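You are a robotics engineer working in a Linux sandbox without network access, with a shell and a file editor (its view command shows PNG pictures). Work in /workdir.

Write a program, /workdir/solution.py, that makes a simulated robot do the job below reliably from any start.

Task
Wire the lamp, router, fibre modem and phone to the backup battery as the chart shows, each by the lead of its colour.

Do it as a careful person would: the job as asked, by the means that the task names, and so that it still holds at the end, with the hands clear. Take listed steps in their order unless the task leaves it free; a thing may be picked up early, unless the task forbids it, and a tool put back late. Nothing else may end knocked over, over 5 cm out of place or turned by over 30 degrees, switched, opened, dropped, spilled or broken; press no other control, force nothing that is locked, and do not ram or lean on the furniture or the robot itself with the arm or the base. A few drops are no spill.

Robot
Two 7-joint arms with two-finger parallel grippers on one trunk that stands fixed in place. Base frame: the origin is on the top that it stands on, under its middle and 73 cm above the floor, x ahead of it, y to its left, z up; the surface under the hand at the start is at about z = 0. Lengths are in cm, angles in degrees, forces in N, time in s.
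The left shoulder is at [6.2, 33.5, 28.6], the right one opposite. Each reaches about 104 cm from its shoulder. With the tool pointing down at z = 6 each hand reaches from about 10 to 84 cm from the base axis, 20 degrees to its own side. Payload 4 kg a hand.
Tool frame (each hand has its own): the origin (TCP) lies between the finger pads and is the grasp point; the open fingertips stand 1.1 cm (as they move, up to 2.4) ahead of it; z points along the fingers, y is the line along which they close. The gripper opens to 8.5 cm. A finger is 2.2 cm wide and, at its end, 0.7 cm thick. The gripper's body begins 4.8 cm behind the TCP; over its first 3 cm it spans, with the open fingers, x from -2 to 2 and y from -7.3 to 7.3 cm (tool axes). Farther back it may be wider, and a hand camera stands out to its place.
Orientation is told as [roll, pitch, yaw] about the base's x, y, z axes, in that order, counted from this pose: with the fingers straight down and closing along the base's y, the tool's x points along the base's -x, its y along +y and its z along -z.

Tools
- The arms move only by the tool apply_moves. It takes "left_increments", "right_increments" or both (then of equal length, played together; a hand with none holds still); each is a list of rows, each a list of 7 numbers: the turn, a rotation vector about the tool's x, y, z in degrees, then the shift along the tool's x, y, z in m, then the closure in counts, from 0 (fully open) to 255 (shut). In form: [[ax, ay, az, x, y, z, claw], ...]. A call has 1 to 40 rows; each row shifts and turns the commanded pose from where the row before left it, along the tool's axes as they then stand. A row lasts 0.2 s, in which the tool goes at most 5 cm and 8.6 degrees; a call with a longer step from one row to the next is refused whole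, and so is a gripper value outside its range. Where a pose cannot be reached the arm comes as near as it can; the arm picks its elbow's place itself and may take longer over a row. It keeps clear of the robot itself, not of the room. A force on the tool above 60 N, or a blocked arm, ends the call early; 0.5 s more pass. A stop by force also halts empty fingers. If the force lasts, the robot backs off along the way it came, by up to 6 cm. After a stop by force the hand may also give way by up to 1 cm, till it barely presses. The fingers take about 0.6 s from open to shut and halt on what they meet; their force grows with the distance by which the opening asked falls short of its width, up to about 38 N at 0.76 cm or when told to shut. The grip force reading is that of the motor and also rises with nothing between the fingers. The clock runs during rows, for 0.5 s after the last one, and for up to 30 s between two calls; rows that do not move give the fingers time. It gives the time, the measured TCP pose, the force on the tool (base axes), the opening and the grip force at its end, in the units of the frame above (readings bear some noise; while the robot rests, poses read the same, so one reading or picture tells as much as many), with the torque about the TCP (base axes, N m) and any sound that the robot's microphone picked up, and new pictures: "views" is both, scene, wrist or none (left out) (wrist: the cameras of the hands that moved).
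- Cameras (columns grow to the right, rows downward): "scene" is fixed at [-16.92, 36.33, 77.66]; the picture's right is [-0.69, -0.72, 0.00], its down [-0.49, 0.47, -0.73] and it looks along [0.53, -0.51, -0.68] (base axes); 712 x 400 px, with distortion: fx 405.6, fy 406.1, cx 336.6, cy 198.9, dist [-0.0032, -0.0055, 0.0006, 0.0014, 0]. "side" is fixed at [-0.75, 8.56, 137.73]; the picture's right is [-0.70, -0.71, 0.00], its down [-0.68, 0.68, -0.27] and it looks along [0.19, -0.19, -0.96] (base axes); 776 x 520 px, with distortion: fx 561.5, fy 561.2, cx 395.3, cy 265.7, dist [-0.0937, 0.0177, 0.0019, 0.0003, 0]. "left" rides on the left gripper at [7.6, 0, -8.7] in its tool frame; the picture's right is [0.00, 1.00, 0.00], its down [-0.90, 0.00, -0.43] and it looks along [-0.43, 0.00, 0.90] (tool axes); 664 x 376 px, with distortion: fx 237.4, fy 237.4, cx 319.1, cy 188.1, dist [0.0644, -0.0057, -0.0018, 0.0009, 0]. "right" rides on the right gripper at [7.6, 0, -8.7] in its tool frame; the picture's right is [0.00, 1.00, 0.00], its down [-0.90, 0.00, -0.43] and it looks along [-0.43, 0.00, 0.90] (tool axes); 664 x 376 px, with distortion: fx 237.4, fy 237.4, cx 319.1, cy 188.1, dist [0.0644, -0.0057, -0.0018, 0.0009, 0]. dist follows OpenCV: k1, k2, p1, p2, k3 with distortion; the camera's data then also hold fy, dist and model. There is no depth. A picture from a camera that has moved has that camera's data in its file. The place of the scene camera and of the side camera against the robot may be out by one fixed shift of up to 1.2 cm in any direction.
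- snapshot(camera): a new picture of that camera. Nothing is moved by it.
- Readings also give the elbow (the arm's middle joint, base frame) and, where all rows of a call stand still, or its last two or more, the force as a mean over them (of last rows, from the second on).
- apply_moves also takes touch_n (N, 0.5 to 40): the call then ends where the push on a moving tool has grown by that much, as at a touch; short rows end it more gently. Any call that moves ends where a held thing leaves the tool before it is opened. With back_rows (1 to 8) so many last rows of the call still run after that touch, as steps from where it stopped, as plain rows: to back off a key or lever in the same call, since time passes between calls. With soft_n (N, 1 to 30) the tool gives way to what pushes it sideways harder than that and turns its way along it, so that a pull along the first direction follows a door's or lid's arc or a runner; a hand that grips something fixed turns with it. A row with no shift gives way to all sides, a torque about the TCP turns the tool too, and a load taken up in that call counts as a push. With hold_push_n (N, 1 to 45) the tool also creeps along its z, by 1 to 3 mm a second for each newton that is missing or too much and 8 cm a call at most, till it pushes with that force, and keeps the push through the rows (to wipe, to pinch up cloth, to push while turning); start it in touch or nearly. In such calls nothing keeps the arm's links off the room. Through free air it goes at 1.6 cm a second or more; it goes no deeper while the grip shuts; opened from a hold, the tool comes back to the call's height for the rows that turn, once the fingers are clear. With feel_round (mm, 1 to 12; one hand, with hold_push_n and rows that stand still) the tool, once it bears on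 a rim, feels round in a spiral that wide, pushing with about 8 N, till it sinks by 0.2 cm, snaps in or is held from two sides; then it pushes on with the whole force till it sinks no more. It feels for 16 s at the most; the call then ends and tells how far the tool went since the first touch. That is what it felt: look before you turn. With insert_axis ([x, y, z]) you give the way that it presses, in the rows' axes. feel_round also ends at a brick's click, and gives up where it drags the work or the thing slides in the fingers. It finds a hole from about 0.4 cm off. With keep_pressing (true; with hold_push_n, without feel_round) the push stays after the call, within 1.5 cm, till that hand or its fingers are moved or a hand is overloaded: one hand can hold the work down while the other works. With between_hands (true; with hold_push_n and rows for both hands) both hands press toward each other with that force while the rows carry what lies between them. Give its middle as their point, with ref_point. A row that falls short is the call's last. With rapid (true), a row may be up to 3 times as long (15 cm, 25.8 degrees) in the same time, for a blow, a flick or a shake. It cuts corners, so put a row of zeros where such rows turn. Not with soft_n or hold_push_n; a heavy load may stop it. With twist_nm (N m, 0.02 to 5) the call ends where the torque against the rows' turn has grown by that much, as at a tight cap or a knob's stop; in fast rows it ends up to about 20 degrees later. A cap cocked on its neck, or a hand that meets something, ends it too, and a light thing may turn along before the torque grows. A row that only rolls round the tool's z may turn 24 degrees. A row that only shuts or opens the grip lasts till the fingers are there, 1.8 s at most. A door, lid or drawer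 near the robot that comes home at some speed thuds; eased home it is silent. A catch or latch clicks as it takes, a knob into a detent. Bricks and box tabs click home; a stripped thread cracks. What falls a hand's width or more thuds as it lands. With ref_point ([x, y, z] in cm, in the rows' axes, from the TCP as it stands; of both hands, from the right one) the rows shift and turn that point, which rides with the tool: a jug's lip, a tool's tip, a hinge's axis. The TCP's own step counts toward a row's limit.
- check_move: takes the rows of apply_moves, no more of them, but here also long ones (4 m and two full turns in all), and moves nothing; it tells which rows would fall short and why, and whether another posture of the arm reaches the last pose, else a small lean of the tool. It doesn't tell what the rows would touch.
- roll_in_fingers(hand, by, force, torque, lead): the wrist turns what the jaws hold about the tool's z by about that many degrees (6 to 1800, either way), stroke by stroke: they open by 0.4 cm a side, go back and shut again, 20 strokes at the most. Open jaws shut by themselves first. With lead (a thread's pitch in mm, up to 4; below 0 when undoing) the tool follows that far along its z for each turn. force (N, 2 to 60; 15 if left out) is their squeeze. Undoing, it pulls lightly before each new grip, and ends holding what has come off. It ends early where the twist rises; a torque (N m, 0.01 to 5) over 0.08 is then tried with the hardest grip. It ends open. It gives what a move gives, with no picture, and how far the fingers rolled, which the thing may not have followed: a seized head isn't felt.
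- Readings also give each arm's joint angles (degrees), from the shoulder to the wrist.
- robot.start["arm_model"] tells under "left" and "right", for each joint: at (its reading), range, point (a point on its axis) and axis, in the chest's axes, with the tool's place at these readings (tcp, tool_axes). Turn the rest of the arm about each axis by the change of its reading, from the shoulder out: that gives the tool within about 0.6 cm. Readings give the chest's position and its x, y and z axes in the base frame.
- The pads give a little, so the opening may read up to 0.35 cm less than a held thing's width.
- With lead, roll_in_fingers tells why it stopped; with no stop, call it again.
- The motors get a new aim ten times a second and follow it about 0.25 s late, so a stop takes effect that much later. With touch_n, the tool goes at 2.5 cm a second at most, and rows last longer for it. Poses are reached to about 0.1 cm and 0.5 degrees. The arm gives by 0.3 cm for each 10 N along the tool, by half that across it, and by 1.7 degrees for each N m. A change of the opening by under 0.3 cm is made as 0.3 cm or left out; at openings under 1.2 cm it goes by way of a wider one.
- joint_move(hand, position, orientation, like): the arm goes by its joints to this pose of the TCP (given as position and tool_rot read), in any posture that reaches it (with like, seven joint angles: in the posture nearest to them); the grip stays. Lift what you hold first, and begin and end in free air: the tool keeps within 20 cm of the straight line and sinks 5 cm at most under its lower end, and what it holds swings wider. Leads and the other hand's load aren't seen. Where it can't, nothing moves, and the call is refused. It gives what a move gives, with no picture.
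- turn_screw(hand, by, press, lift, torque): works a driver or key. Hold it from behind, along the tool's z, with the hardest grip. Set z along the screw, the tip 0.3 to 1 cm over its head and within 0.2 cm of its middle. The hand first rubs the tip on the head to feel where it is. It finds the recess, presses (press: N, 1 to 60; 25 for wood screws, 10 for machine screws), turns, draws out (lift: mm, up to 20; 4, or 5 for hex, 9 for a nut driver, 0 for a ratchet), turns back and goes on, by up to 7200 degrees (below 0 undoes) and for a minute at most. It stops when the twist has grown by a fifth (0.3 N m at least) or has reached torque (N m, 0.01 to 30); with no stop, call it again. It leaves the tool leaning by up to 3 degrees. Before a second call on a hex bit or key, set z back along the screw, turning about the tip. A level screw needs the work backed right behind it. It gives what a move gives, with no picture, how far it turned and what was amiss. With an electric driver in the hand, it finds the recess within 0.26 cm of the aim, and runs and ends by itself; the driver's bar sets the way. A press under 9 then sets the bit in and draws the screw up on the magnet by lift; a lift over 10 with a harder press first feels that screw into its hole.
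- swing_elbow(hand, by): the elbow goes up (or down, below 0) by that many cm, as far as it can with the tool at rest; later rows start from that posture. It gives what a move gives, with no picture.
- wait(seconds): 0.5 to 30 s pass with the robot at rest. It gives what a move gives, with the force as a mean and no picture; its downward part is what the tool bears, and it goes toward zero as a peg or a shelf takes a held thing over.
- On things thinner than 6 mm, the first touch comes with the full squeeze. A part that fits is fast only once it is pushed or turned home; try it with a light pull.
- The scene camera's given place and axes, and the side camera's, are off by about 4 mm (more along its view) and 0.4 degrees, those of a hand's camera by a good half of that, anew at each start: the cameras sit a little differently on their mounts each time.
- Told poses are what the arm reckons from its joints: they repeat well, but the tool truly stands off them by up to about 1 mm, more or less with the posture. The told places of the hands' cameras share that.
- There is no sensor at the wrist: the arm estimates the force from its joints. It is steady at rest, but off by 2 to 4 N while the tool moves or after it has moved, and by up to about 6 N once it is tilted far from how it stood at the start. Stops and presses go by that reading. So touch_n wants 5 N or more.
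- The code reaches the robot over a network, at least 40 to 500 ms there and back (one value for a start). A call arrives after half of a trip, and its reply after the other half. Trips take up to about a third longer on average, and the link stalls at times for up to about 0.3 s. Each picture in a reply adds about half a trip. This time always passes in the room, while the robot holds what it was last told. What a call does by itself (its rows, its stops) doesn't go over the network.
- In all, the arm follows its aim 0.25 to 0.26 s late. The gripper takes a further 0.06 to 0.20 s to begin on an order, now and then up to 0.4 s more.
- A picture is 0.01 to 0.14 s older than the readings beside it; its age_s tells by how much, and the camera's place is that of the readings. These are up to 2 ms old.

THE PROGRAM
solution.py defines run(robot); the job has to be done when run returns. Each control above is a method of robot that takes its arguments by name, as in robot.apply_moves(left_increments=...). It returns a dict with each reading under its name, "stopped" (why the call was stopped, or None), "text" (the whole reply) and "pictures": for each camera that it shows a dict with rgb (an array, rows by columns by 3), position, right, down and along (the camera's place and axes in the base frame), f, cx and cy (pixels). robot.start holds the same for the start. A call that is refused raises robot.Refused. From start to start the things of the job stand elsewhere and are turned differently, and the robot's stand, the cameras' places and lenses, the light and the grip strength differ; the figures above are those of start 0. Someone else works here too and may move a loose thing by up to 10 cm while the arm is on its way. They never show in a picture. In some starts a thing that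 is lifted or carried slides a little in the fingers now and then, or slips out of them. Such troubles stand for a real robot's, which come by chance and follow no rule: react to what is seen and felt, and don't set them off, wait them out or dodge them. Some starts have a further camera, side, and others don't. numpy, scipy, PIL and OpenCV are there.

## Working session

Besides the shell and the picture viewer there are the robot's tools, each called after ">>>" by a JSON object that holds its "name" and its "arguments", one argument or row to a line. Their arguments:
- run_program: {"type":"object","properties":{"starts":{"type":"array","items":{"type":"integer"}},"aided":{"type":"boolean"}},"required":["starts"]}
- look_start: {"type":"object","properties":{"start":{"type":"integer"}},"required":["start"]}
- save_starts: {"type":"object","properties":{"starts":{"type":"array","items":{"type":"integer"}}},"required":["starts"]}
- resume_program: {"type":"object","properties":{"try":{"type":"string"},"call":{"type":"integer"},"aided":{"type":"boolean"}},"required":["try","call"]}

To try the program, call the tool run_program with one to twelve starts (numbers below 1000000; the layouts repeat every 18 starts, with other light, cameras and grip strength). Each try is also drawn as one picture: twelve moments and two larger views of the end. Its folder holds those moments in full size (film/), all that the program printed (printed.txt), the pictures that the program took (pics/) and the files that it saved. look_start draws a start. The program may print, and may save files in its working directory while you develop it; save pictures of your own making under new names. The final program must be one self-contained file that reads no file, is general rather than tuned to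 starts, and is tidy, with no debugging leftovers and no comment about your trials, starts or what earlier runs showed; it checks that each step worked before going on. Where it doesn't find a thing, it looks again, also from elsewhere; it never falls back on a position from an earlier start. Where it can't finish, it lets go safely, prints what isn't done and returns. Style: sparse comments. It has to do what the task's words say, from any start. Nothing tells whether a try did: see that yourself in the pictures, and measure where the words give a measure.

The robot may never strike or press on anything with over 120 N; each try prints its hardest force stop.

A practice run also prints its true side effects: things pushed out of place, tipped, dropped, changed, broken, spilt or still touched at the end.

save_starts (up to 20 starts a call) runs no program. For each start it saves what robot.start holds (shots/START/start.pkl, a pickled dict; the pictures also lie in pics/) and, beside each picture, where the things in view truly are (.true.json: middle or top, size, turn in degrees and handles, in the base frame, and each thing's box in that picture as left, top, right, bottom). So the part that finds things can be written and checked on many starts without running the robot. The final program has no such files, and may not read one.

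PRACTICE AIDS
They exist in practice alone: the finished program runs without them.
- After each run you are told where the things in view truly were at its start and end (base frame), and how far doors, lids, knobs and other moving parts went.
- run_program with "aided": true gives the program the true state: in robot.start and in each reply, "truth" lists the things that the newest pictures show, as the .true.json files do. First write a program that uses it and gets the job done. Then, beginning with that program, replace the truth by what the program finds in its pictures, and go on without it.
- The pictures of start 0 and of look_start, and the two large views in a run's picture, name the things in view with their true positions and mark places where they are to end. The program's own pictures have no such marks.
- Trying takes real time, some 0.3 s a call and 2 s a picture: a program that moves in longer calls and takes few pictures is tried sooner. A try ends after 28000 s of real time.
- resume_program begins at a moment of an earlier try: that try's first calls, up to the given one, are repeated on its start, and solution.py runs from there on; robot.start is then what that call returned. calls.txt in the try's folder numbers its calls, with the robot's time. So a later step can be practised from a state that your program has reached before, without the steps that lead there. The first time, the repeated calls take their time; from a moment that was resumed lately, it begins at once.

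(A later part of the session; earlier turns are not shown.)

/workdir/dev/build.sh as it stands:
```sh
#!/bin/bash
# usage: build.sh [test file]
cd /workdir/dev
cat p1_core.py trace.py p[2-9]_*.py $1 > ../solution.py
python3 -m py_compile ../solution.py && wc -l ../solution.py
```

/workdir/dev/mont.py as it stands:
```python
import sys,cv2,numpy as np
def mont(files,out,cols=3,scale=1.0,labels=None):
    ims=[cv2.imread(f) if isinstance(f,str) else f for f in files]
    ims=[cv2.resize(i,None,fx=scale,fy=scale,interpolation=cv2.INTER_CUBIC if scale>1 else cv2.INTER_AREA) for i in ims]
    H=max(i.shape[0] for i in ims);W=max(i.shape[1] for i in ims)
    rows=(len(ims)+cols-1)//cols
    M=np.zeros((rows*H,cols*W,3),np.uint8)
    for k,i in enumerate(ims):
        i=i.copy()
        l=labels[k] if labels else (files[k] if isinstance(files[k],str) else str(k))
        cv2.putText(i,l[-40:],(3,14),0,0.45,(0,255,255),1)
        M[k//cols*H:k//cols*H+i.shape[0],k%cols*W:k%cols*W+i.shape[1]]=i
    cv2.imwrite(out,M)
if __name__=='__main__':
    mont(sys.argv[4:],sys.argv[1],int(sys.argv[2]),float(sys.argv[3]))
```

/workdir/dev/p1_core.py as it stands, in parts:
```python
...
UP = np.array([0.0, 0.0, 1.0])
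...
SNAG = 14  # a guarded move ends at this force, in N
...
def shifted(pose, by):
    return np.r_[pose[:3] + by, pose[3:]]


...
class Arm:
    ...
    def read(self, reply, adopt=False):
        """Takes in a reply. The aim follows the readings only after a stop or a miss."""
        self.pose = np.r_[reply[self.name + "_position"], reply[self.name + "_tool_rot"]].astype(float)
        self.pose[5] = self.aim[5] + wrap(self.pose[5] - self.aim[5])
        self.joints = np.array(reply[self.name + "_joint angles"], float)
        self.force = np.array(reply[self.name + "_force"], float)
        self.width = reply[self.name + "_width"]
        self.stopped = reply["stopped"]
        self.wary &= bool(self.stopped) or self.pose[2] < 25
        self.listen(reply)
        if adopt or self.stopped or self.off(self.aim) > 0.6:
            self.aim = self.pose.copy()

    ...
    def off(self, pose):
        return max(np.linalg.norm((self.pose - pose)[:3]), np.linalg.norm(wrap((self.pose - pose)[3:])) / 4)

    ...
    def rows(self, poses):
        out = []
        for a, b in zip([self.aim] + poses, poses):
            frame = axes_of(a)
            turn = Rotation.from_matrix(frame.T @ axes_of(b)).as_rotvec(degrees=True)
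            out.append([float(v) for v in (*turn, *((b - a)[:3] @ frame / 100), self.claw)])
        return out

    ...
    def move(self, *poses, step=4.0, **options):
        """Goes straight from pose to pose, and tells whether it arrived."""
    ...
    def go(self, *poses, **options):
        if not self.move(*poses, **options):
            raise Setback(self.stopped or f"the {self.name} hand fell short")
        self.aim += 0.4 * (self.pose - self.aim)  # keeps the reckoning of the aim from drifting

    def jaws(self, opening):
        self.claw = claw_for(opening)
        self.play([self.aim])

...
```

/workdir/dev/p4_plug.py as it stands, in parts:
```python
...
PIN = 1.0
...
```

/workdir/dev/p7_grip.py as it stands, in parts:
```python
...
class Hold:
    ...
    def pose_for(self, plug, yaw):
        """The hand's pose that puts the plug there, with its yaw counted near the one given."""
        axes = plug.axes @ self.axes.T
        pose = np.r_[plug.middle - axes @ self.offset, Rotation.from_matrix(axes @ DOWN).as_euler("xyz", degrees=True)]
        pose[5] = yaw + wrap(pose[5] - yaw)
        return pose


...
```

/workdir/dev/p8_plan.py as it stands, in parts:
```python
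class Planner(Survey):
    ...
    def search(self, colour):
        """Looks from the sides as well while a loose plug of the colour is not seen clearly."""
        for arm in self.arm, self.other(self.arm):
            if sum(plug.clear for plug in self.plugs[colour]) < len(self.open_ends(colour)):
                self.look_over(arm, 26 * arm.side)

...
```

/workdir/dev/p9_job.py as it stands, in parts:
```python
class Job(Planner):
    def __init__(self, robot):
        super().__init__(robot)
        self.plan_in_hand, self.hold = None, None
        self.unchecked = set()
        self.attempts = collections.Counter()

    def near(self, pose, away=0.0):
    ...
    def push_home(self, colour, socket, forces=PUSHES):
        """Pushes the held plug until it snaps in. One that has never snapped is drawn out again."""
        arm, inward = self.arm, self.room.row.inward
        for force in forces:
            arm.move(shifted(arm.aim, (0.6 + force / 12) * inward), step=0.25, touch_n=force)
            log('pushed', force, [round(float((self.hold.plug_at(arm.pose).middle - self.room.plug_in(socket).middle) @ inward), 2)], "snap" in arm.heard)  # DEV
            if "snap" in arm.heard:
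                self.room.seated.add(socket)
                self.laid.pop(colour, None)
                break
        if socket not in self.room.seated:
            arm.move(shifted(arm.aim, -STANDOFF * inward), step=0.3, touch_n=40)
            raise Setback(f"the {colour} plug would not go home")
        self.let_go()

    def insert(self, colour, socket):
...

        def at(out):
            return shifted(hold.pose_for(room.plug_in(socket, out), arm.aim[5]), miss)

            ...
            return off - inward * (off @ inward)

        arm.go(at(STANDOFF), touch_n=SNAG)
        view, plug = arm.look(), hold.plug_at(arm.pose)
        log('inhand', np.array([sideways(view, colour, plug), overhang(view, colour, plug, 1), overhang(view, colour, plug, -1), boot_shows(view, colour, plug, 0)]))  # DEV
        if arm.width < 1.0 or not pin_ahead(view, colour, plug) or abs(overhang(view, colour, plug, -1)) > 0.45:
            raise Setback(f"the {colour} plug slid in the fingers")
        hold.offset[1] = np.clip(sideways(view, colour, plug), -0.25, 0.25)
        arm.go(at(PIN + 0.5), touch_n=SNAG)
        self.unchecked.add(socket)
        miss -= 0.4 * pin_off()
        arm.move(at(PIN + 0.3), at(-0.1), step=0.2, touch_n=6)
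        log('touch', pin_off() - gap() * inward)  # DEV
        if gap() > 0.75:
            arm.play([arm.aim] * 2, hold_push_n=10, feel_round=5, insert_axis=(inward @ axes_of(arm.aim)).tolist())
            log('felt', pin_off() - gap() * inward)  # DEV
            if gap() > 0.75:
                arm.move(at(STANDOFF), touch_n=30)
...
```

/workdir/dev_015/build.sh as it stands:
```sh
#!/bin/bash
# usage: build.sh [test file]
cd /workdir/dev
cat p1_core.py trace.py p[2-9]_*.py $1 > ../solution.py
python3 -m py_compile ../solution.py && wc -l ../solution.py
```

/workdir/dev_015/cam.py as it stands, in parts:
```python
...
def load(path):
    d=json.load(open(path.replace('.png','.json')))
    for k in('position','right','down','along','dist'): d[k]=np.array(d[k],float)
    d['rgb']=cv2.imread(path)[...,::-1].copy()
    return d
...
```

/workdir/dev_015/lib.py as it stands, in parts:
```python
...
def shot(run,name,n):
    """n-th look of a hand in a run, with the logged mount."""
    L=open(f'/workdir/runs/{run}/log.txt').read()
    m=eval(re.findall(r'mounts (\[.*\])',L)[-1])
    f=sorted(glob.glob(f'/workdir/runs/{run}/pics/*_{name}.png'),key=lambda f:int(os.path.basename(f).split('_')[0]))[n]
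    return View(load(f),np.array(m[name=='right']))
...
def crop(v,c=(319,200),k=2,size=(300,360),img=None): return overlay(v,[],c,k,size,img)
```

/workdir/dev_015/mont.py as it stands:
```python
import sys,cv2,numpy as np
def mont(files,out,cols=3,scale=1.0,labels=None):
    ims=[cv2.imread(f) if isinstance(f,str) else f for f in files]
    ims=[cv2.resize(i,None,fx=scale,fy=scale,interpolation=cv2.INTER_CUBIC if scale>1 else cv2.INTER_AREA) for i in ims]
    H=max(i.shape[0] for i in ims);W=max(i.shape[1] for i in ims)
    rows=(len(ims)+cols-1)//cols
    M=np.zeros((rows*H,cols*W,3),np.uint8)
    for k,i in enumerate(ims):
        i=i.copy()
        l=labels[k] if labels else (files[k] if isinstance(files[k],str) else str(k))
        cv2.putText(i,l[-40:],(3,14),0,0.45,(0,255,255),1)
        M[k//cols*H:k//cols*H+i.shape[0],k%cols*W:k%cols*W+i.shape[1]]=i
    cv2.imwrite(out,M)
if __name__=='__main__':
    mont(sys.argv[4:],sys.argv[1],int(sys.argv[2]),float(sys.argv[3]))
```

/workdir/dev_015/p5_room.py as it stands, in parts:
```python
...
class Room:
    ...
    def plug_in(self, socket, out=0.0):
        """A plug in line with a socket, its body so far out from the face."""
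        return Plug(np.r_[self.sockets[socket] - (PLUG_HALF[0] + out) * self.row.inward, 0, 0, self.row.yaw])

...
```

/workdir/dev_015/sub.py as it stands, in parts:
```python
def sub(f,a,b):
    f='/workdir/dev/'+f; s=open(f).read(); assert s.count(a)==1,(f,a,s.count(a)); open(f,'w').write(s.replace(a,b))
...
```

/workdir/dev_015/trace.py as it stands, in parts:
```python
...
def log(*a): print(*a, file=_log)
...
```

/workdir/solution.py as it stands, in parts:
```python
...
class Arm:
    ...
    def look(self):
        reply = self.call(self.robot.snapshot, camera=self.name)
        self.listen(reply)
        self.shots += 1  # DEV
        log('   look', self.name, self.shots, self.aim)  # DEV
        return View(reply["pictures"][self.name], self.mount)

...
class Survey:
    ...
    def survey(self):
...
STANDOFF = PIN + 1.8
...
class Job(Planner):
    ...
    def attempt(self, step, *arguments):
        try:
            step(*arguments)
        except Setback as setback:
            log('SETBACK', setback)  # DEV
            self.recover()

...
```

```bash
cd /workdir; cat dev/resume.py; cat dev/rep.py
```

```text
"""resume.py run round seated -> builds solution.py that carries on from that round; prints the call number"""
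import sys,re,pickle,subprocess
run,rnd,seated=sys.argv[1],int(sys.argv[2]),sys.argv[3]
L=open(f'/workdir/runs/{run}/log.txt').read()
n=int(run.split('start')[1])
st=pickle.load(open(f'/workdir/shots/{n%18}/start.pkl','rb'))
sockets=re.findall(r'sockets (\[.*\]) yaw (\S+)',L)[-1]; mounts=re.findall(r'mounts (\[.*\])',L)[-1]
head='\nROUND'.join(L.split('\nROUND')[:rnd+1])
calls=len(re.findall(r'^   t\d+ |^   look ',head,re.M)); last=re.findall(r'^   t(\d+) (\w) ',head,re.M)[-1]
open('/workdir/dev/t_resume.py','w').write(f'''

def _survey(self):
    sockets = np.array({sockets[0]})
    self.room = Room(Row(sockets[:4].mean(0), {sockets[1]}), sockets, self.arms)
    self.left.mount, self.right.mount = np.array({mounts})
    self.room.seated = set(map(int, "{seated}".strip("-")))
    self.arm = self.{'left' if last[1]=='l' else 'right'}
    for arm in self.arms:
        arm.claw = claw_for(arm.width)
    log('mounts {mounts}'); log('sockets {sockets[0]} yaw {sockets[1]}')
    return {{'yellow':(3,4),'red':(1,5),'blue':(0,6),'green':(2,7)}}
Job.survey = _survey
_run = run
def run(robot):
    for k, v in { {k:st[k] for k in ('arm_model','chest axes','chest position')} }.items():
        robot.start.setdefault(k, v)
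    _run(robot)
''')
subprocess.run(['bash','/workdir/dev/build.sh','t_resume.py'])
print('call',calls,'t',last)
print(''.join(l[:90]+'\n' for l in open(f'/workdir/runs/{run}/calls.txt').read().split('\n')[calls-2:calls+1]))
import sys,re,glob
# compact report of runs: rep.py 008 [starts]
n=lambda x,k=2:','.join(f'{float(v):.{k}f}'.replace('0.','.') for v in re.findall(r'-?\d+\.?\d*(?:e-?\d+)?',x))
brief='-b' in sys.argv
sel=[a for a in sys.argv[2:] if a!='-b']
for f in sorted(glob.glob(f'/workdir/runs/{sys.argv[1]}_start*/log.txt'),key=lambda f:int(re.search(r'start(\d+)',f)[1])):
    s=re.search(r'start(\d+)',f)[1]
    if sel and s not in sel: continue
    L=open(f).read(); print('== start',s,'L',int(s)%18,re.findall(r'SURVEY.*',L),'t',re.findall(r'  t(\d+) ',L)[-1],open(f.replace('log.txt','printed.txt')).read().strip()[-150:])
    for i,b in enumerate(L.split('\nROUND')[1:]):
        o=[f'{i}'];odd=False
        for l in b.split('\n'):
            if m:=re.match(r'CONNECT (\w)',l): o+=[m[1].upper()]
            elif m:=re.match(r'plan (\w+) (\w)\w+ Plug\(\[(.*?)\].*?\) \((.*?)\) (\S+)s socket (\d)',l):
                p=eval(m[3]); st=eval(m[4]); o[-1]+=m[6]; odd|=m[1]!='direct'
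                o+=[m[1],m[2].upper(),f'({p[0]:.0f},{p[1]:.0f},{p[5]:.0f})',f'l{st[0]}'+f'b{st[1]}'*bool(st[1])+'T'*bool(st[2])+'^'*(st[4]>0.3)]+[m[5]+'s']*(float(m[5])>8)
            elif m:=re.search(r'free Plug\(\[(.*?)\]',l): p=eval(m[1]); o+=[f'z{p[2]:.2f} p{p[4]:.0f}']*(p[2]>0.92 or abs(p[4])>5)
            elif m:=re.match(r'gripped \[(.*?)\]',l): o+=['g'+n(m[1]).replace(',1.00','')]
            elif m:=re.match(r'inhand \[(.*?)\]',l): o+=['ih'+n(m[1]).replace(',1.00','')]
            elif m:=re.match(r'touch \[(.*?)\]',l): o+=['T'+n(m[1]).split(',')[0]]
            elif m:=re.match(r'felt (.*)',l): o+=['FELT'+n(m[1])]
            elif m:=re.match(r'pushed (\d+) \[(.*?)\] (\w)',l): o+=[f'P{m[1]}:'+n(m[2])+'*'*(m[3]=='T')]
            elif m:=re.match(r'seated \[(.*?)\] f(\S+)',l): o+=['S'+n(m[1])+('f'+m[2])*(float(m[2])<0.95)]
            elif m:=re.match(r'INSPECT \w+ (\d)',l): o+=['I'+m[1]]
            elif m:=re.match(r'SETBACK (.*)',l): odd=True; o+=['!! '+re.sub(r'stopped in row (\d+) \(.*?\): the force on the tool changed.*',r'SNAG row \1',m[1])[:110]]
            elif m:=re.search(r'heard: ([^\']*)',l):
                if m[1]!='snap': odd=True; o+=['<'+m[1]+'>']
        if brief: o=[x for x in o if not re.match(r'(g|ih|T|FELT|P28:.*\*|I\d|S-?\.[012]\d$|S$|P28:-?\.[012]\d$)',x)]
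        o=[re.sub(r'stopped in row \d+ \(.*passed its limit at (\d+).*',r'LIMIT \1',x) for x in o]
        if brief and not odd: print(o[1] if len(o)>1 else '',*[x for x in o if re.match(r'[PS]-?[\d.]',x)],end=' ')
        else: print('\n'*brief+' '.join(o))
    print()
```

```bash
cd /workdir; grep -n -B4 -A3 "heard: snap" runs/018_start59/log.txt | grep -A3 -B4 "41.5" | cut -c1-420 | head -30; echo; grep -h "^pushed" runs/01[5-8]_*/log.txt | awk '{print $2,$4}' | sort | uniq -c
```

```text
    114 28 False
    264 28 True
     29 40 False
      8 40 True
```

```bash
cd /workdir; python3 - <<'E'
L=open('runs/018_start59/log.txt').read().split('\nROUND')
for r in (6,7):
    for l in L[r].split('\n')[-40:] if r==6 else L[r].split('\n')[:0]:
        if any(k in l for k in ('t28','t40','pushed','touch [','t6 ')): print(l[:420])
E
```

```text
touch [-0.66 -0.04  0.01]
pushed 28 [0.03] True
```

```bash
cd /workdir; python3 - <<'E'
L=open('runs/018_start59/log.txt').read().split('\n')
idx=[i for i,l in enumerate(L) if l.startswith('pushed 40')]
import re
for i in range(idx[0]-5,idx[1]+4):
    l=L[i]
    l=re.sub(r'q\[.*?\]','',l)
    print(l[:400])
E
```

```text
   t566 l play [44.49 -28.42 5.33|0 -11 -0] err [-0.77 -0.08 -0.00|0.0 0.0 -0.0] F [0.4 -0.5 -0.6] w1.61  {'touch_n': 6} ["stopped in row 9 (left hand): the force on the tool changed by as much as was asked; the commanded pose now lies on the row's line, as far along as the tool got"]
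touch [-0.67 -0.07 -0.02]
   t569 l play [46.65 -28.42 5.33|0 -11 -0] err [-2.50 -0.09 0.02|0.3 0.4 -0.4] F [2.6 0.4 -0.3] w1.61  {'touch_n': 28} ["stopped in row 11 (left hand): the force on the tool changed by as much as was asked; the commanded pose now lies on the row's line, as far along as the tool got"]
pushed 28 [-0.26] False
   t572 l play [47.97 -28.42 5.33|0 -11 -0] err [-3.65 -0.13 0.09|1.1 1.9 -0.7] F [0.1 2.4 -1.3] w1.61  {'touch_n': 40} ["stopped in row 12 (left hand): the force on the tool changed by as much as was asked; the commanded pose now lies on the row's line, as far along as the tool got"]
pushed 40 [-0.14] False
   t576 l play [47.98 -28.42 5.33|0 -11 -0] err [-3.30 -0.15 -0.04|2.7 5.7 -1.6] F [-34.8 14.7 8.8] w1.61  {'touch_n': 40} 
pushed 40 [0.1] False
   t579 l play [41.88 -28.57 5.29|3 -5 -2] err [2.75 0.01 -0.15|-1.1 -3.0 0.8] F [-9.9 10.0 3.4] w1.61  {'touch_n': 40} ['heard: snap']
SETBACK the blue plug would not go home
   t580 l play [37.41 -28.50 8.50|0 -11 -1] err [7.17 -0.04 -3.39|1.0 1.7 0.3] F [1.7 3.6 -1.0] w1.61  {'touch_n': 14} ["stopped in row 1 (left hand): the force on the tool changed by as much as was asked; the commanded pose now lies on the row's line, as far along as the tool got"]
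```

```bash
cd /workdir; python3 - <<'E'
import glob,re,collections
c=collections.Counter(); rows=collections.defaultdict(list)
for f in sorted(glob.glob('runs/01[3-8]_*/log.txt')):
    L=open(f).read().split('\n')
    for i,l in enumerate(L):
        if l.startswith('pushed'):
            p=L[i-1]
            kind='touch' if 'changed by' in p else 'limit' if 'limit' in p else 'other' if 'stopped' in p else 'none'
            c[l.split()[1],kind,l.split()[-1]]+=1
            m=re.search(r'stopped in row (\d+)',p)
            if m: rows[l.split()[1]].append(int(m[1]))
            if kind in('none','other'): print(f.split('/')[1],re.sub(r'q\[.*?\]','',p)[:150],l)
print(c)
for k,v in rows.items(): print(k,sorted(collections.Counter(v).items()))
E
grep -n "^pushed\|^plan\|^SETBACK" runs/018_start59/log.txt | sed -n '12,32p' | cut -c1-70
```

```text
015_start26    t825 r play [41.85 8.99 5.40|-0 -11 -0] err [-2.30 0.03 -0.03|0.0 2.2 -0.0] F [-33.1 -17.2 5.8] w1.61  {'touch_n': 28} ['heard: snap'] pushed 28 [0.03] True
015_start29    t172 l play [46.77 -0.05 5.62|-0 -11 0] err [-2.28 -0.04 -0.01|0.5 2.6 0.2] F [-33.8 6.8 9.3] w1.6  {'touch_n': 28} ['heard: snap'] pushed 28 [0.0] True
015_start30    t194 l play [46.78 -14.98 5.42|-0 -11 0] err [-2.30 -0.05 -0.05|0.6 2.6 -0.3] F [-29.9 22.8 10.4] w1.58  {'touch_n': 28} ['heard: snap'] pushed 28 [-0.0] True
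016_start36    t1209 l play [42.99 -20.05 5.30|0 -11 -0] err [-3.39 -0.04 0.21|1.4 5.7 -0.2] F [-32.2 14.9 14.5] w1.6  {'touch_n': 40}  pushed 40 [0.03] False
016_start36    t1212 l play [43.53 -20.09 5.51|1 -5 -0] err [-3.73 0.01 -0.08|0.0 4.4 0.9] F [-1.5 -0.8 0.5] w1.6  {'touch_n': 40} ['stops so far: 1', 'stopped in pushed 40 [0.08] False
018_start54    t290 r play [41.77 -20.08 5.49|-0 -8 -0] err [-2.41 -0.01 0.05|0.6 2.7 -0.2] F [-28.4 5.5 4.9] w1.61  {'touch_n': 28} ['heard: snap'] pushed 28 [-0.15] True
018_start59    t576 l play [47.98 -28.42 5.33|0 -11 -0] err [-3.30 -0.15 -0.04|2.7 5.7 -1.6] F [-34.8 14.7 8.8] w1.61  {'touch_n': 40}  pushed 40 [0.1] False
Counter({('28', 'touch', 'True'): 260, ('28', 'touch', 'False'): 113, ('40', 'touch', 'False'): 25, ('40', 'touch', 'True'): 8, ('28', 'none', 'True'): 4, ('40', 'none', 'False'): 2, ('40', 'other', 'False'): 1, ('40', 'limit', 'False'): 1, ('28', 'limit', 'False'): 1})
28 [(4, 1), (6, 1), (7, 12), (8, 77), (9, 45), (10, 92), (11, 100), (12, 46)]
40 [(8, 1), (9, 1), (10, 13), (11, 5), (12, 6), (13, 6), (14, 2), (16, 1)]
321:plan direct left Plug([29.29, 2.5, 0.8, 0.0, 0.0, -66.71] f0.94 s0
345:pushed 28 [-0.26] False
347:pushed 40 [-0.14] False
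349:pushed 40 [0.1] False
351:SETBACK the blue plug would not go home
366:pushed 28 [-0.17] False
368:pushed 40 [-0.17] False
370:pushed 40 [-0.13] False
372:SETBACK the blue plug would not go home
389:plan direct left Plug([38.34, -28.67, 0.8, 0.0, 0.0, -39.73] f0.97
413:pushed 28 [-0.23] False
415:pushed 40 [-0.13] False
417:pushed 40 [-0.07] False
419:SETBACK the blue plug would not go home
434:pushed 28 [-0.09] False
446:pushed 28 [0.0] False
458:pushed 28 [-0.01] False
470:pushed 28 [-0.33] False
490:pushed 28 [0.01] False
504:plan direct left Plug([36.35, -34.52, 0.8, 0.0, 0.0, -46.97] f0.97
534:pushed 28 [0.03] True
```

```bash
cd /workdir; for p in "015_start26 t825" "015_start29 t172" "018_start54 t290"; do set -- $p; grep -A4 "   $2 " runs/$1/log.txt | sed 's/q\[[^]]*\]//' | cut -c1-220 | tail -3; echo; done; sed -n '405,420p' runs/018_start59/log.txt | sed 's/{.*//' | cut -c1-170;  sed -n '530,535p' runs/018_start59/log.txt | sed 's/{.*//' | cut -c1-170
```

```text
   t826 r play [39.55 9.02 5.37|-0 -9 -0] err [0.47 0.62 0.00|0.3 -0.4 0.3] F [-31.0 -6.9 -0.9] w2.88   
   t828 r play [34.99 9.65 10.84|0 -9 0] err [5.03 -0.10 -5.51|0.1 0.3 0.0] F [-0.5 -2.2 -4.1] w2.81  {'touch_n': 14} ["stopped in row 1 (right hand): the force on the tool changed by as much as was asked; the commanded 
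   look right 45 [40.02  9.64  5.39  0.   -9.4   0.1 ]

   t174 l play [44.49 -0.09 5.61|0 -8 0] err [0.48 -0.41 -0.05|-0.2 -0.4 -0.4] F [-31.7 -0.6 6.1] w2.83   
   t175 l play [39.95 -0.51 11.03|0 -9 -0] err [5.02 0.04 -5.44|-0.1 0.2 -0.1] F [-1.2 0.9 0.0] w2.8  {'touch_n': 14} ["stopped in row 1 (left hand): the force on the tool changed by as much as was asked; the commanded p
   look left 17 [44.97 -0.5   5.58  0.3  -8.8  -0.1 ]

   t291 r play [39.36 -20.09 5.54|1 -5 -0] err [0.77 -0.50 0.02|-0.6 -0.7 0.2] F [-29.1 3.2 5.9] w2.79   
   t293 r play [34.89 -20.58 11.05|0 -6 -0] err [5.23 -0.10 -5.46|-0.3 0.3 0.1] F [-1.0 1.7 0.2] w2.76  {'touch_n': 14} ["stopped in row 1 (right hand): the force on the tool changed by as much as was asked; the commande
   look right 19 [ 40.13 -20.59   5.58   0.    -6.    -0.1 ]

   t660 l play [39.57 -28.49 8.50|0 -11 0] err [-0.05 0.02 0.09|-0.1 0.2 -0.0] F [2.0 0.5 0.1] w1.61 q[54 67 -38 43 46 76 97] 
   t662 l play [41.59 -28.50 5.48|0 -11 -0] err [-0.00 0.06 0.02|-0.3 0.2 -0.0] F [3.6 1.5 -0.2] w1.61 q[54 70 -37 42 47 74 99] 
   look left 48 [ 41.59 -28.47   5.49   0.08 -10.92  -0.08]
inhand [-0.1   0.07 -0.17  1.  ]
   t663 l play [42.89 -28.40 5.48|0 -11 -0] err [-0.01 -0.07 0.07|0.0 0.0 -0.1] F [1.6 0.3 -0.5] w1.61 q[54 71 -37 38 47 75 101] 
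   t665 l play [44.49 -28.36 5.45|0 -11 -0] err [-0.80 -0.12 0.02|-0.1 0.0 -0.2] F [1.6 -3.0 0.2] w1.61 q[53 72 -37 37 47 75 103] 
touch [-0.7  -0.1  -0.01]
   t668 l play [46.63 -28.36 5.45|0 -11 -0] err [-2.45 -0.13 0.04|0.1 0.5 -0.5] F [3.2 -3.2 -1.2] w1.61 q[53 72 -37 35 46 76 105] 
pushed 28 [-0.23] False
   t672 l play [48.00 -28.36 5.45|0 -11 -0] err [-3.65 -0.17 0.10|1.1 2.4 -0.9] F [0.3 -0.1 -0.2] w1.61 q[54 75 -37 29 44 80 108] 
pushed 40 [-0.13] False
   t675 l play [48.02 -28.36 5.45|0 -11 -0] err [-3.53 -0.20 0.11|2.5 4.8 -1.5] F [1.5 1.6 1.0] w1.61 q[56 78 -37 19 43 87 114] 
pushed 40 [-0.07] False
   t678 l play [41.31 -28.37 5.45|0 -11 -0] err [0.52 -0.19 0.40|2.4 4.8 -1.5] F [1.7 0.6 1.1] w1.61 q[56 74 -37 28 42 83 108] 
SETBACK the blue plug would not go home
   t683 l play [35.42 -34.46 8.50|0 -11 -1] err [-0.07 0.06 -0.03|-0.1 0.1 -0.1] F [0.2 0.2 0.4] w1.61 q[66 74 -34 22 43 85 103] 
   t912 l play [43.54 -28.44 5.37|0 -11 -0] err [0.41 0.10 0.05|-0.1 1.2 -2.9] F [-5.2 -12.0 -0.5] w1.61 q[55 70 -27 38 36 72 109] 
felt [-0.53 -0.01  0.  ]
   t912 l play [43.91 -28.47 5.37|0 -11 -0] err [0.02 0.01 -0.01|-0.2 0.0 -0.1] F [-3.2 -11.7 -1.6] w1.61 q[56 70 -26 38 37 72 105]  ['stops so far: 1, the hardest at 60 
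   t915 l play [46.84 -28.46 5.37|0 -11 -0] err [-2.33 -0.05 0.03|0.4 1.3 0.0] F [3.6 1.7 -0.2] w1.61 q[56 72 -26 33 36 76 108] 
pushed 28 [0.03] True
   t916 l play [44.19 -28.47 5.37|0 -11 -0] err [0.32 -0.04 0.02|0.4 1.2 0.0] F [3.3 1.5 -0.1] w2.76 q[56 72 -26 33 36 76 108]  ['stops so far: 1, the hardest at 60 N']
```

```bash
cd /workdir; grep -n "look left" runs/018_start59/log.txt | awk -F: '$1>330 && $1<535' | cut -c1-70 | tail -22; cat dev/lib.py | head -60
```

```text
334:   look left 39 [ 29.02   2.96   2.7    0.   -11.   -68.3 ]
339:   look left 40 [ 41.56 -28.5    5.38   0.2  -11.1   -0.04]
360:   look left 41 [ 39.95 -28.5   11.25  -0.16 -11.12   0.18]
382:   look left 42 [33.44 -3.49 28.    0.08 14.08  0.02]
384:   look left 43 [36.45 -3.52 26.01 -0.04 -2.04 -0.02]
391:   look left 44 [ 36.37 -27.03  12.98   0.08 -11.   -39.72]
394:   look left 45 [ 42.74 -19.35   9.97   0.01 -11.04 -39.67]
397:   look left 46 [ 37.45 -27.93   6.13   0.08 -10.96 -38.52]
402:   look left 47 [ 37.97 -28.37   2.7    0.   -11.   -38.91]
407:   look left 48 [ 41.59 -28.47   5.49   0.08 -10.92  -0.08]
428:   look left 49 [ 39.9   29.48  11.19   0.   -11.     0.1 ]
440:   look left 50 [ 39.95   0.01  11.2   -0.08 -11.04   0.14]
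452:   look left 51 [ 39.97  -9.99  11.18   0.04 -10.88  -0.1 ]
464:   look left 52 [ 39.95 -14.97  11.17  -0.04 -11.04   0.06]
476:   look left 53 [ 40.   -28.51  11.17   0.04 -10.88   0.06]
509:   look left 54 [ 34.63 -32.63  13.03   0.   -11.   -46.98]
512:   look left 55 [ 39.73 -27.88  13.05  -0.08 -11.   -46.99]
515:   look left 56 [ 35.54 -33.71   6.13  -0.   -10.92 -45.53]
520:   look left 57 [ 35.95 -34.16   2.7   -0.   -11.   -46.12]
525:   look left 58 [ 41.68 -28.49   5.37   0.06 -11.5   -0.23]
import sys,glob,json,time,pickle,os
import numpy as np,cv2
sys.path.insert(0,'/workdir/dev')
from cam import load
from mont import mont
np.set_printoptions(precision=2,suppress=True,linewidth=170)
def log(*a): print('  ',*a)
def trace(*a): pass
for f in sorted(glob.glob('/workdir/dev/p[0-9]_*.py')): exec(compile(open(f).read(),f,'exec'))
def pics(run,name): return [load(f) for f in sorted(glob.glob(f'/workdir/runs/{run}/pics/*_{name}.png'))]
import re
def data(run):
    d=pickle.load(open(f'/workdir/runs/{run}/data.pkl','rb'))
    d['row']=Row(*d['row'])
    d['views']=[View(p,d['mounts'][n]) for n in d['pictures'] for p in d['pictures'][n]]
    d['tviews']=[View(p,d['mounts'][n]) for p,n in zip(d['table'],('left','left','right'))]
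    d['cviews']=[View(p,d['mounts']['left']) for p in d['charts']]
    return d
RUNS=sorted(os.path.basename(os.path.dirname(f)) for f in glob.glob('/workdir/runs/00[56]_*/data.pkl'))
def truth(s):
    th={}
    for f in glob.glob(f'/workdir/shots/{s}/pics/*.true.json'):
        for t in json.load(open(f))['things']:
            if 'plug' in t['name']: th[(t['name'].split()[0],tuple(t['centre']))]=t
    return sorted(th)
def shot(run,name,n):
    """n-th look of a hand in a run, with the logged mount."""
    L=open(f'/workdir/runs/{run}/log.txt').read()
    m=eval(re.findall(r'mounts (\[.*\])',L)[-1])
    f=sorted(glob.glob(f'/workdir/runs/{run}/pics/*_{name}.png'),key=lambda f:int(os.path.basename(f).split('_')[0]))[n]
    return View(load(f),np.array(m[name=='right']))
def overlay(v,plugs,centre=None,k=4,size=(360,320),img=None):
    c=v.project(plugs[0].middle) if centre is None else np.array(centre)
    M=np.array([[k,0,size[0]/2-k*c[0]],[0,k,size[1]/2-k*c[1]]],float)
    im=cv2.warpAffine((v.rgb if img is None else img),M,size,flags=cv2.INTER_CUBIC)[...,::-1].copy()
    for p,col in zip(plugs,[(255,255,255),(255,0,255),(0,0,0)]):
        for part in BODY,BOOT,STUB,tube((1.5,.275),(2.5,0.275)):
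            uv=v.project(p.place(part))@M[:,:2].T+M[:,2]
            cv2.polylines(im,[cv2.convexHull((uv*16).astype(np.int32))],True,col,1,cv2.LINE_AA,4)
    return im
def scans(run,k=0.6,cols=4,sel=None,out='/workdir/view/m.png'):
    """Top-down maps of the first table view after each CONNECT."""
    L=open(f'/workdir/runs/{run}/log.txt').read(); ims=[];labels=[]
    blocks=L.split('\nROUND')[1:]
    P=grid([0,0,0.8],[0,-1,0],[-1,0,0],np.arange(-42,58,0.18),np.arange(-49,-6,0.18))
    for i,b in enumerate(blocks):
        if sel is not None and i not in sel: continue
        l=re.findall(r'look (\w+) (\d+)',b)[:2]
        if len(l)<2: continue
        a,c=[shot(run,n,int(j)) for n,j in l]
        A,C=a.sample(a.rgb,P),c.sample(c.rgb,P)
        m=(a.project(P)[...,1]<205)&(A.sum(2)>0)
        ims.append(np.where(m[...,None],A,C)[...,::-1]); labels.append(f'{i} '+' '.join(re.findall(r'CONNECT (\w+)',b)+re.findall(r'\nplan (\w+ \w)',b)))
    mont(ims,out,cols,k,labels)
def block(run,i): return open(f'/workdir/runs/{run}/log.txt').read().split('\nROUND')[1:][i]
def looks(run,i): return [shot(run,n,int(j)) for n,j in re.findall(r'look (\w+) (\d+)',block(run,i))]
def tintim(v):
    t=v.tints; return np.clip(sum(t[n][...,None]*np.array(col) for n,col in zip(COLOURS,[(255,255,0),(255,60,60),(60,120,255),(0,255,0)])),0,255).astype(np.uint8)
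def crop(v,c=(319,200),k=2,size=(300,360),img=None): return overlay(v,[],c,k,size,img)
```

```bash
cd /workdir; python3 - <<'E'
exec(open('/workdir/dev/lib.py').read())
ims=[crop(shot('018_start59','left',n),(319,170),3,(420,420)) for n in (40,41,48,58)]
mont(ims,'/workdir/view/m.png',4,0.9,['40','41','48','58'])
E
```

```text
(no output)
```

View /workdir/view/m.png

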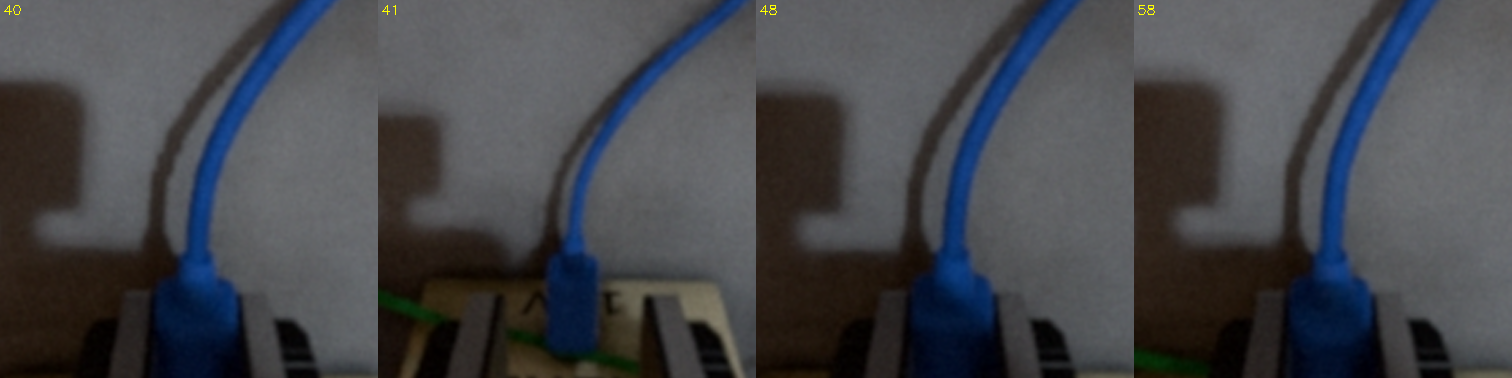

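```bash
cd /workdir/dev; cat sub.py; python3 - <<'E'
exec(open('/workdir/dev/sub.py').read())
sub('p1_core.py','''        """Takes in a reply. The aim follows the readings only after a stop or a miss."""''','''        """Takes in a reply. The aim follows the readings after a stop or a miss, but not while the arm gives to a load."""''')
sub('p1_core.py','''        if adopt or self.stopped or self.off(self.aim) > 0.6:''','''        if adopt or self.stopped or self.off(self.aim) > 0.6 and np.linalg.norm(self.force) < 20:''')
sub('p1_core.py','''    def jaws(self, opening):''','''    def press(self, way, force):
        """Pushes one way with a force, or as hard as the wrist can, and eases off again."""
        self.move(shifted(self.aim, (0.6 + force / 12) * way), step=0.25, touch_n=force)
        if not self.stopped:
            self.move(shifted(self.aim, way * ((self.pose - self.aim)[:3] @ way)), step=1.0)

    def jaws(self, opening):''')
sub('p9_job.py','''            arm.move(shifted(arm.aim, (0.6 + force / 12) * inward), step=0.25, touch_n=force)
''','''            arm.press(inward, force)
''')
sub('p9_job.py','''        if socket not in self.room.seated:
            arm.move(shifted(arm.aim, -STANDOFF * inward), step=0.3, touch_n=40)''','''        if socket not in self.room.seated:
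            self.jams[socket] += 1
            arm.move(shifted(arm.aim, -STANDOFF * inward), step=0.3, touch_n=40)''')
sub('p9_job.py','''        self.attempts = collections.Counter()
''','''        self.attempts, self.jams = collections.Counter(), collections.Counter()
''')
sub('p9_job.py','''        def at(out):
            return shifted(hold.pose_for(room.plug_in(socket, out), arm.aim[5]), miss)''','''        def at(out, rise=0.0):
            return shifted(hold.pose_for(room.plug_in(socket, out), arm.aim[5]), miss + rise * UP)''')
sub('p9_job.py','''        arm.go(at(PIN + 0.5), touch_n=SNAG)
''','''        if self.jams[socket] % 3:  # a cable may hang before the socket: the plug wipes it down
            arm.move(at(STANDOFF, 2.5), at(PIN + 0.35, 2.5), at(PIN + 0.35, -1.8), step=0.5, touch_n=8)
        arm.go(at(PIN + 0.5), touch_n=SNAG)
''')
E
bash build.sh; cd ..; python3 dev/rep.py 018 59 | cut -c1-150 | sed -n '1,12p'; python3 dev/rep.py 016 36 | cut -c1-150 | tail -8
```

```text
def sub(f,a,b):
    f='/workdir/dev/'+f; s=open(f).read(); assert s.count(a)==1,(f,a,s.count(a)); open(f,'w').write(s.replace(a,b))
def cut(f,a,z,b):
    f='/workdir/dev/'+f; s=open(f).read(); assert s.count(a)==1,(f,a,s.count(a)); i=s.index(a); k=s.index(z,i+1) if z else len(s); open(f,'w').write(s[:i]+b+s[k:])
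1624 ../solution.py
== start 59 L 5 [] t 1253 All four leads are plugged in.
0 Y3 direct L (38,-12,77) l11 g.01,-.07 ih-.01,.11,-.05 T-.56 P28:-.01* S-.03
1 B0 direct R (34,6,-79) l11 g-.05,.01 ih.01,.01,-.05 T-.67 P28:.03* S-.03
2 Y4 direct L (33,-11,77) l11 g.03,-.09 ih.07,.03,.03 T-.64 P28:.06* S.13
3 G7 direct R (30,-1,126) l11^ g.09,-.11 ih-.02,.29,-.25 T-.88 FELT-.68,.04,.02 P28:-.12* S-.03
4 G2 tug R (26,-1,158) l30
5 G2 direct L (26,-6,131) l11 g-.01,-.11 ih-.02,.05,-.05 T-.66 P28:.03* S-.01
6 B6 direct L (29,2,-67) l11 g-.05,-.09 ih-.07,.01,-.17 T-.67 P28:-.26 P40:-.14 P40:.10 !! the blue plug would not go home I6 S.15 P28:-.17 P40:-.17 P
7 B6 direct L (38,-29,-40) l11 g-.03,-.05 ih-.10,.07,-.17 T-.70 P28:-.23 P40:-.13 P40:-.07 !! the blue plug would not go home I4 S.11 P28:-.09 I0 S.01
8 B6 direct L (36,-35,-47) l11 g.03,-.03 ih-.03,.01,-.17 T-.87 FELT-.53,-.01,.00 P28:.03* S-.25
9 R5 direct R (23,-18,-108) l11 g-.07 ih.02,-.01,-.03 T-.62 P28:.01* S-.01
10 R1 direct R (14,1,-143) l11 g.03,.11 ih.00,.21,-.03 T-.61 P28:-.01* S.05 I7 S-.03 P28:.02 I6 S-.11 P28:.03 I3 S.31f0.70 P28:-.30 P40:-.26 P40:-.22 
14 R5 direct L (28,4,40) l11 g-.01,-.17 ih-.04,.07,-.15 T-.70 P28:-.02* S-.01
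15 R1 tug L (36,-31,-43) l30 !! the fingers did not close on the red lead alone
16 R1 tug L (34,-29,-53) l0 !! the fingers did not close on the red lead alone
17 R1 tug L (36,-31,-43) l30b14 !! the red lead is not where it was
18 R1 tug L (31,-25,-54) l0 !! SNAG row 2
19 R1 move R (34,-34,73) l0^
20 R1 direct L (32,-25,90) l8 z1.15 p21 g-.15,.17 ih-.05,.01,.03 T-.47 P28:.25* S-.05 I4 S.23 P28:-.20 P40:-.16 P40:-.12 I5 S.07 I0 S.07 I1 S-.03 I2 S
```

```bash
cd /workdir; python3 dev/resume.py 018_start59 6 30472; cat >> solution.py <<'E'

def _work(self):
    self.wiring = self.survey()
    self.jams[6] = 1
    self.attempts.update(red=9)
    self.attempt(self.connect_next)
    self.arm.look()
Job.work = _work
E
python3 dev/rep.py 016 36 | cut -c1-170 | grep -n "P40"
```

```text
1642 ../solution.py
call 213 t ('511', 'l')
212 510.9 s apply_moves
213 511.0 s snapshot
214 512.2 s apply_moves

13:11 B6 direct R (31,-3,-93) l8^ g.07,-.05 ih-.35,-.17 T-1.62 FELT-.58,-.13,.03 P28:-.19 P40:-.10 P40:-.07 S-.05 S-.05f0.88
22:20 R1 direct L (32,-25,90) l8 z1.15 p21 g-.15,.17 ih-.05,.01,.03 T-.47 P28:.25* S-.05 I4 S.23 P28:-.20 P40:-.16 P40:-.12 I5 S.07 I0 S.07 I1 S-.03 I2 S.09 I3 S.27 P28:-.04
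```

>>> {"name": "resume_program", "arguments": {
  "try": "018_start59",
  "call": 213
}}

```text
start 59: the program ran to its end; ended at 618 s after 39 calls; force stops 0; side effects: none; picture: runs/023_start59/film.png
truly, at the start (base frame, cm): yellow lead middle [31.8, -27.1, 0.4]; yellow plug middle [33.1, -10.6, 0.8], turned -102.0 degrees; yellow plug middle [38.3, -11.6, 0.8], turned -76.0 degrees; red lead middle [25.4, 19.9, 0.5]; red plug middle [19.6, 4.3, 0.8], turned 45.0 degrees; red plug middle [24.7, 3.1, 0.8], turned -100.0 degrees; blue lead middle [26.7, 19.8, 0.3]; blue plug middle [29.1, 2.4, 0.8], turned 102.0 degrees; blue plug middle [34.1, 5.9, 0.8], turned 123.0 degrees; green lead middle [33.2, -25.0, 0.4]; green plug middle [21.5, -13.2, 0.8], turned 154.0 degrees; green plug middle [25.6, -10.0, 0.8], turned 146.0 degrees
truly, at the end (base frame, cm): yellow lead middle [37.0, 5.5, 1.6]; yellow plug middle [45.0, 29.5, 3.5], turned 61.0 degrees; yellow plug middle [45.0, -15.0, 3.5], turned 15.0 degrees; red lead middle [26.0, 7.9, 0.3]; red plug middle [18.4, 3.4, 0.8], turned -163.0 degrees; red plug middle [21.3, -14.1, 0.8], turned 66.0 degrees; blue lead middle [27.7, -9.5, 0.7]; blue plug middle [38.4, -28.7, 0.8], turned -59.0 degrees; blue plug middle [45.0, 0.0, 3.5], turned -174.0 degrees; green lead middle [42.4, -23.7, 3.1]; green plug middle [45.0, -10.0, 3.5], turned -90.0 degrees; green plug middle [45.0, -43.5, 3.5], turned -54.0 degrees
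Not done: the red lead is not plugged into the battery; the red lead is not plugged into its device; the blue lead is not plugged into its device
```

```bash
cd /workdir; sed 's/q\[[^]]*\]//; s/: the force on the tool changed.*/ TOUCH/' runs/023_start59/log.txt | grep -A18 "^inhand" | cut -c1-200
```

```text
inhand [-0.05  0.13 -0.21  1.  ]
   t561 l play [43.07 -28.44 3.62|-0 -11 0] err [0.01 0.04 0.01|0.1 -0.1 0.2] F [0.9 0.4 0.0] w1.61  {'touch_n': 8} 
   t563 l play [42.92 -28.44 5.42|-0 -11 0] err [-0.01 0.06 0.10|0.1 -0.1 0.1] F [3.4 0.4 0.6] w1.61  {'touch_n': 14} 
   t565 l play [44.52 -28.46 5.38|-0 -11 0] err [-0.90 -0.05 0.01|0.0 -0.1 0.1] F [0.5 -1.2 -0.7] w1.61  {'touch_n': 6} ["stopped in row 7 (left hand) TOUCH
touch [-0.79 -0.07 -0.03]
   t578 l play [43.62 -28.46 5.38|-0 -11 0] err [0.40 -0.09 0.13|2.6 2.5 -1.6] F [2.5 0.3 0.0] w1.61  {'hold_push_n': 10, 'feel_round': 5, 'insert_axis': [-0.9812867059362138, -0.0028126714920427877, 
felt [-0.48 -0.08 -0.02]
   t579 l play [43.94 -28.51 5.40|-0 -11 0] err [-0.05 -0.01 -0.01|0.0 0.1 0.2] F [-0.2 -0.4 -0.9] w1.61   
   t582 l play [46.87 -28.51 5.40|-0 -11 0] err [-2.66 -0.02 0.04|0.4 0.8 -0.0] F [0.9 1.3 0.8] w1.61  {'touch_n': 28} ["stopped in row 10 (left hand) TOUCH
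pushed 28 [-0.23] False
   t585 l play [47.93 -28.51 5.40|-0 -11 0] err [-3.58 -0.04 0.10|1.1 2.6 -0.1] F [1.7 1.8 -0.3] w1.61  {'touch_n': 40} ["stopped in row 14 (left hand) TOUCH
pushed 40 [-0.15] False
   t589 l play [47.94 -28.51 5.40|-0 -11 0] err [-3.46 -0.10 0.22|2.4 4.9 -0.8] F [1.9 1.1 -0.6] w1.61  {'touch_n': 40} ["stopped in row 14 (left hand) TOUCH
pushed 40 [-0.1] False
   t591 l play [41.23 -28.51 5.40|-0 -11 0] err [0.52 -0.07 0.49|2.4 4.8 -0.9] F [1.7 -0.2 -0.9] w1.61  {'touch_n': 40} 
SETBACK the blue plug would not go home
   t595 l play [37.44 -28.52 8.50|-0 -11 -0] err [-0.03 -0.03 0.00|-0.2 0.1 -0.1] F [3.2 -0.9 -0.5] w1.61  {'touch_n': 14} 
   t597 l play [37.44 -28.52 4.72|-0 -11 -0] err [-0.04 0.00 -0.13|-0.2 0.3 -0.1] F [2.5 1.0 -0.8] w1.61  {'touch_n': 14} 
   t598 l play [37.44 -28.52 2.82|-0 -11 -0] err [0.02 0.00 -0.05|-0.1 0.3 -0.1] F [1.3 1.0 -0.4] w1.61  {'touch_n': 7} 
```

```bash
cd /workdir; ls runs/023_start59/film | tail -5; ls runs/023_start59/pics; python3 - <<'E'
import cv2,glob
im=cv2.imread('/workdir/runs/023_start59/film.png'); print(im.shape)
E
```

```text
07_245s.png
08_309s.png
09_416s.png
10_517s.png
11_618s.png
252_left.json
252_left.png
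256_left.json
256_left.png
259_left.json
259_left.png
261_left.json
261_left.png
263_left.json
263_left.png
266_left.json
266_left.png
270_left.json
270_left.png
275_left.json
275_left.png
291_left.json
291_left.png
(1000, 1280, 3)
```

View /workdir/runs/023_start59/film.png

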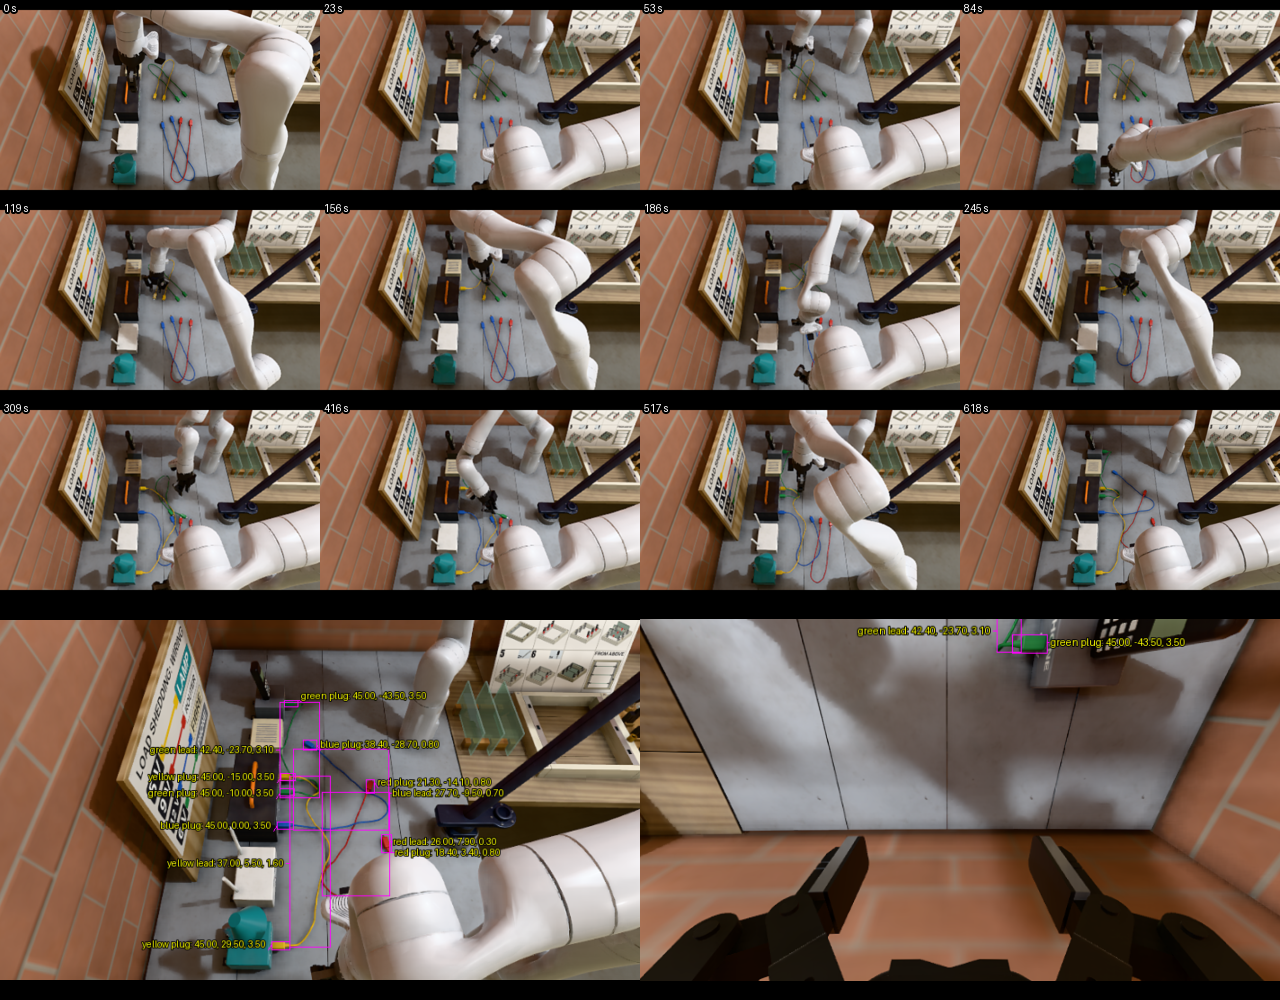

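```bash
cd /workdir; python3 - <<'E'
exec(open('/workdir/dev/lib.py').read())
import cv2
a=cv2.imread('/workdir/runs/023_start59/pics/291_left.png'); b=cv2.imread('/workdir/runs/023_start59/pics/256_left.png')
ims=[cv2.resize(a,None,fx=1.2,fy=1.2),cv2.resize(b[100:376,330:664],None,fx=1.64,fy=1.64)]
h=min(i.shape[0] for i in ims)
cv2.imwrite('/workdir/view/m.png',np.hstack([i[:h] for i in ims]))
E
```

```text
(no output)
```

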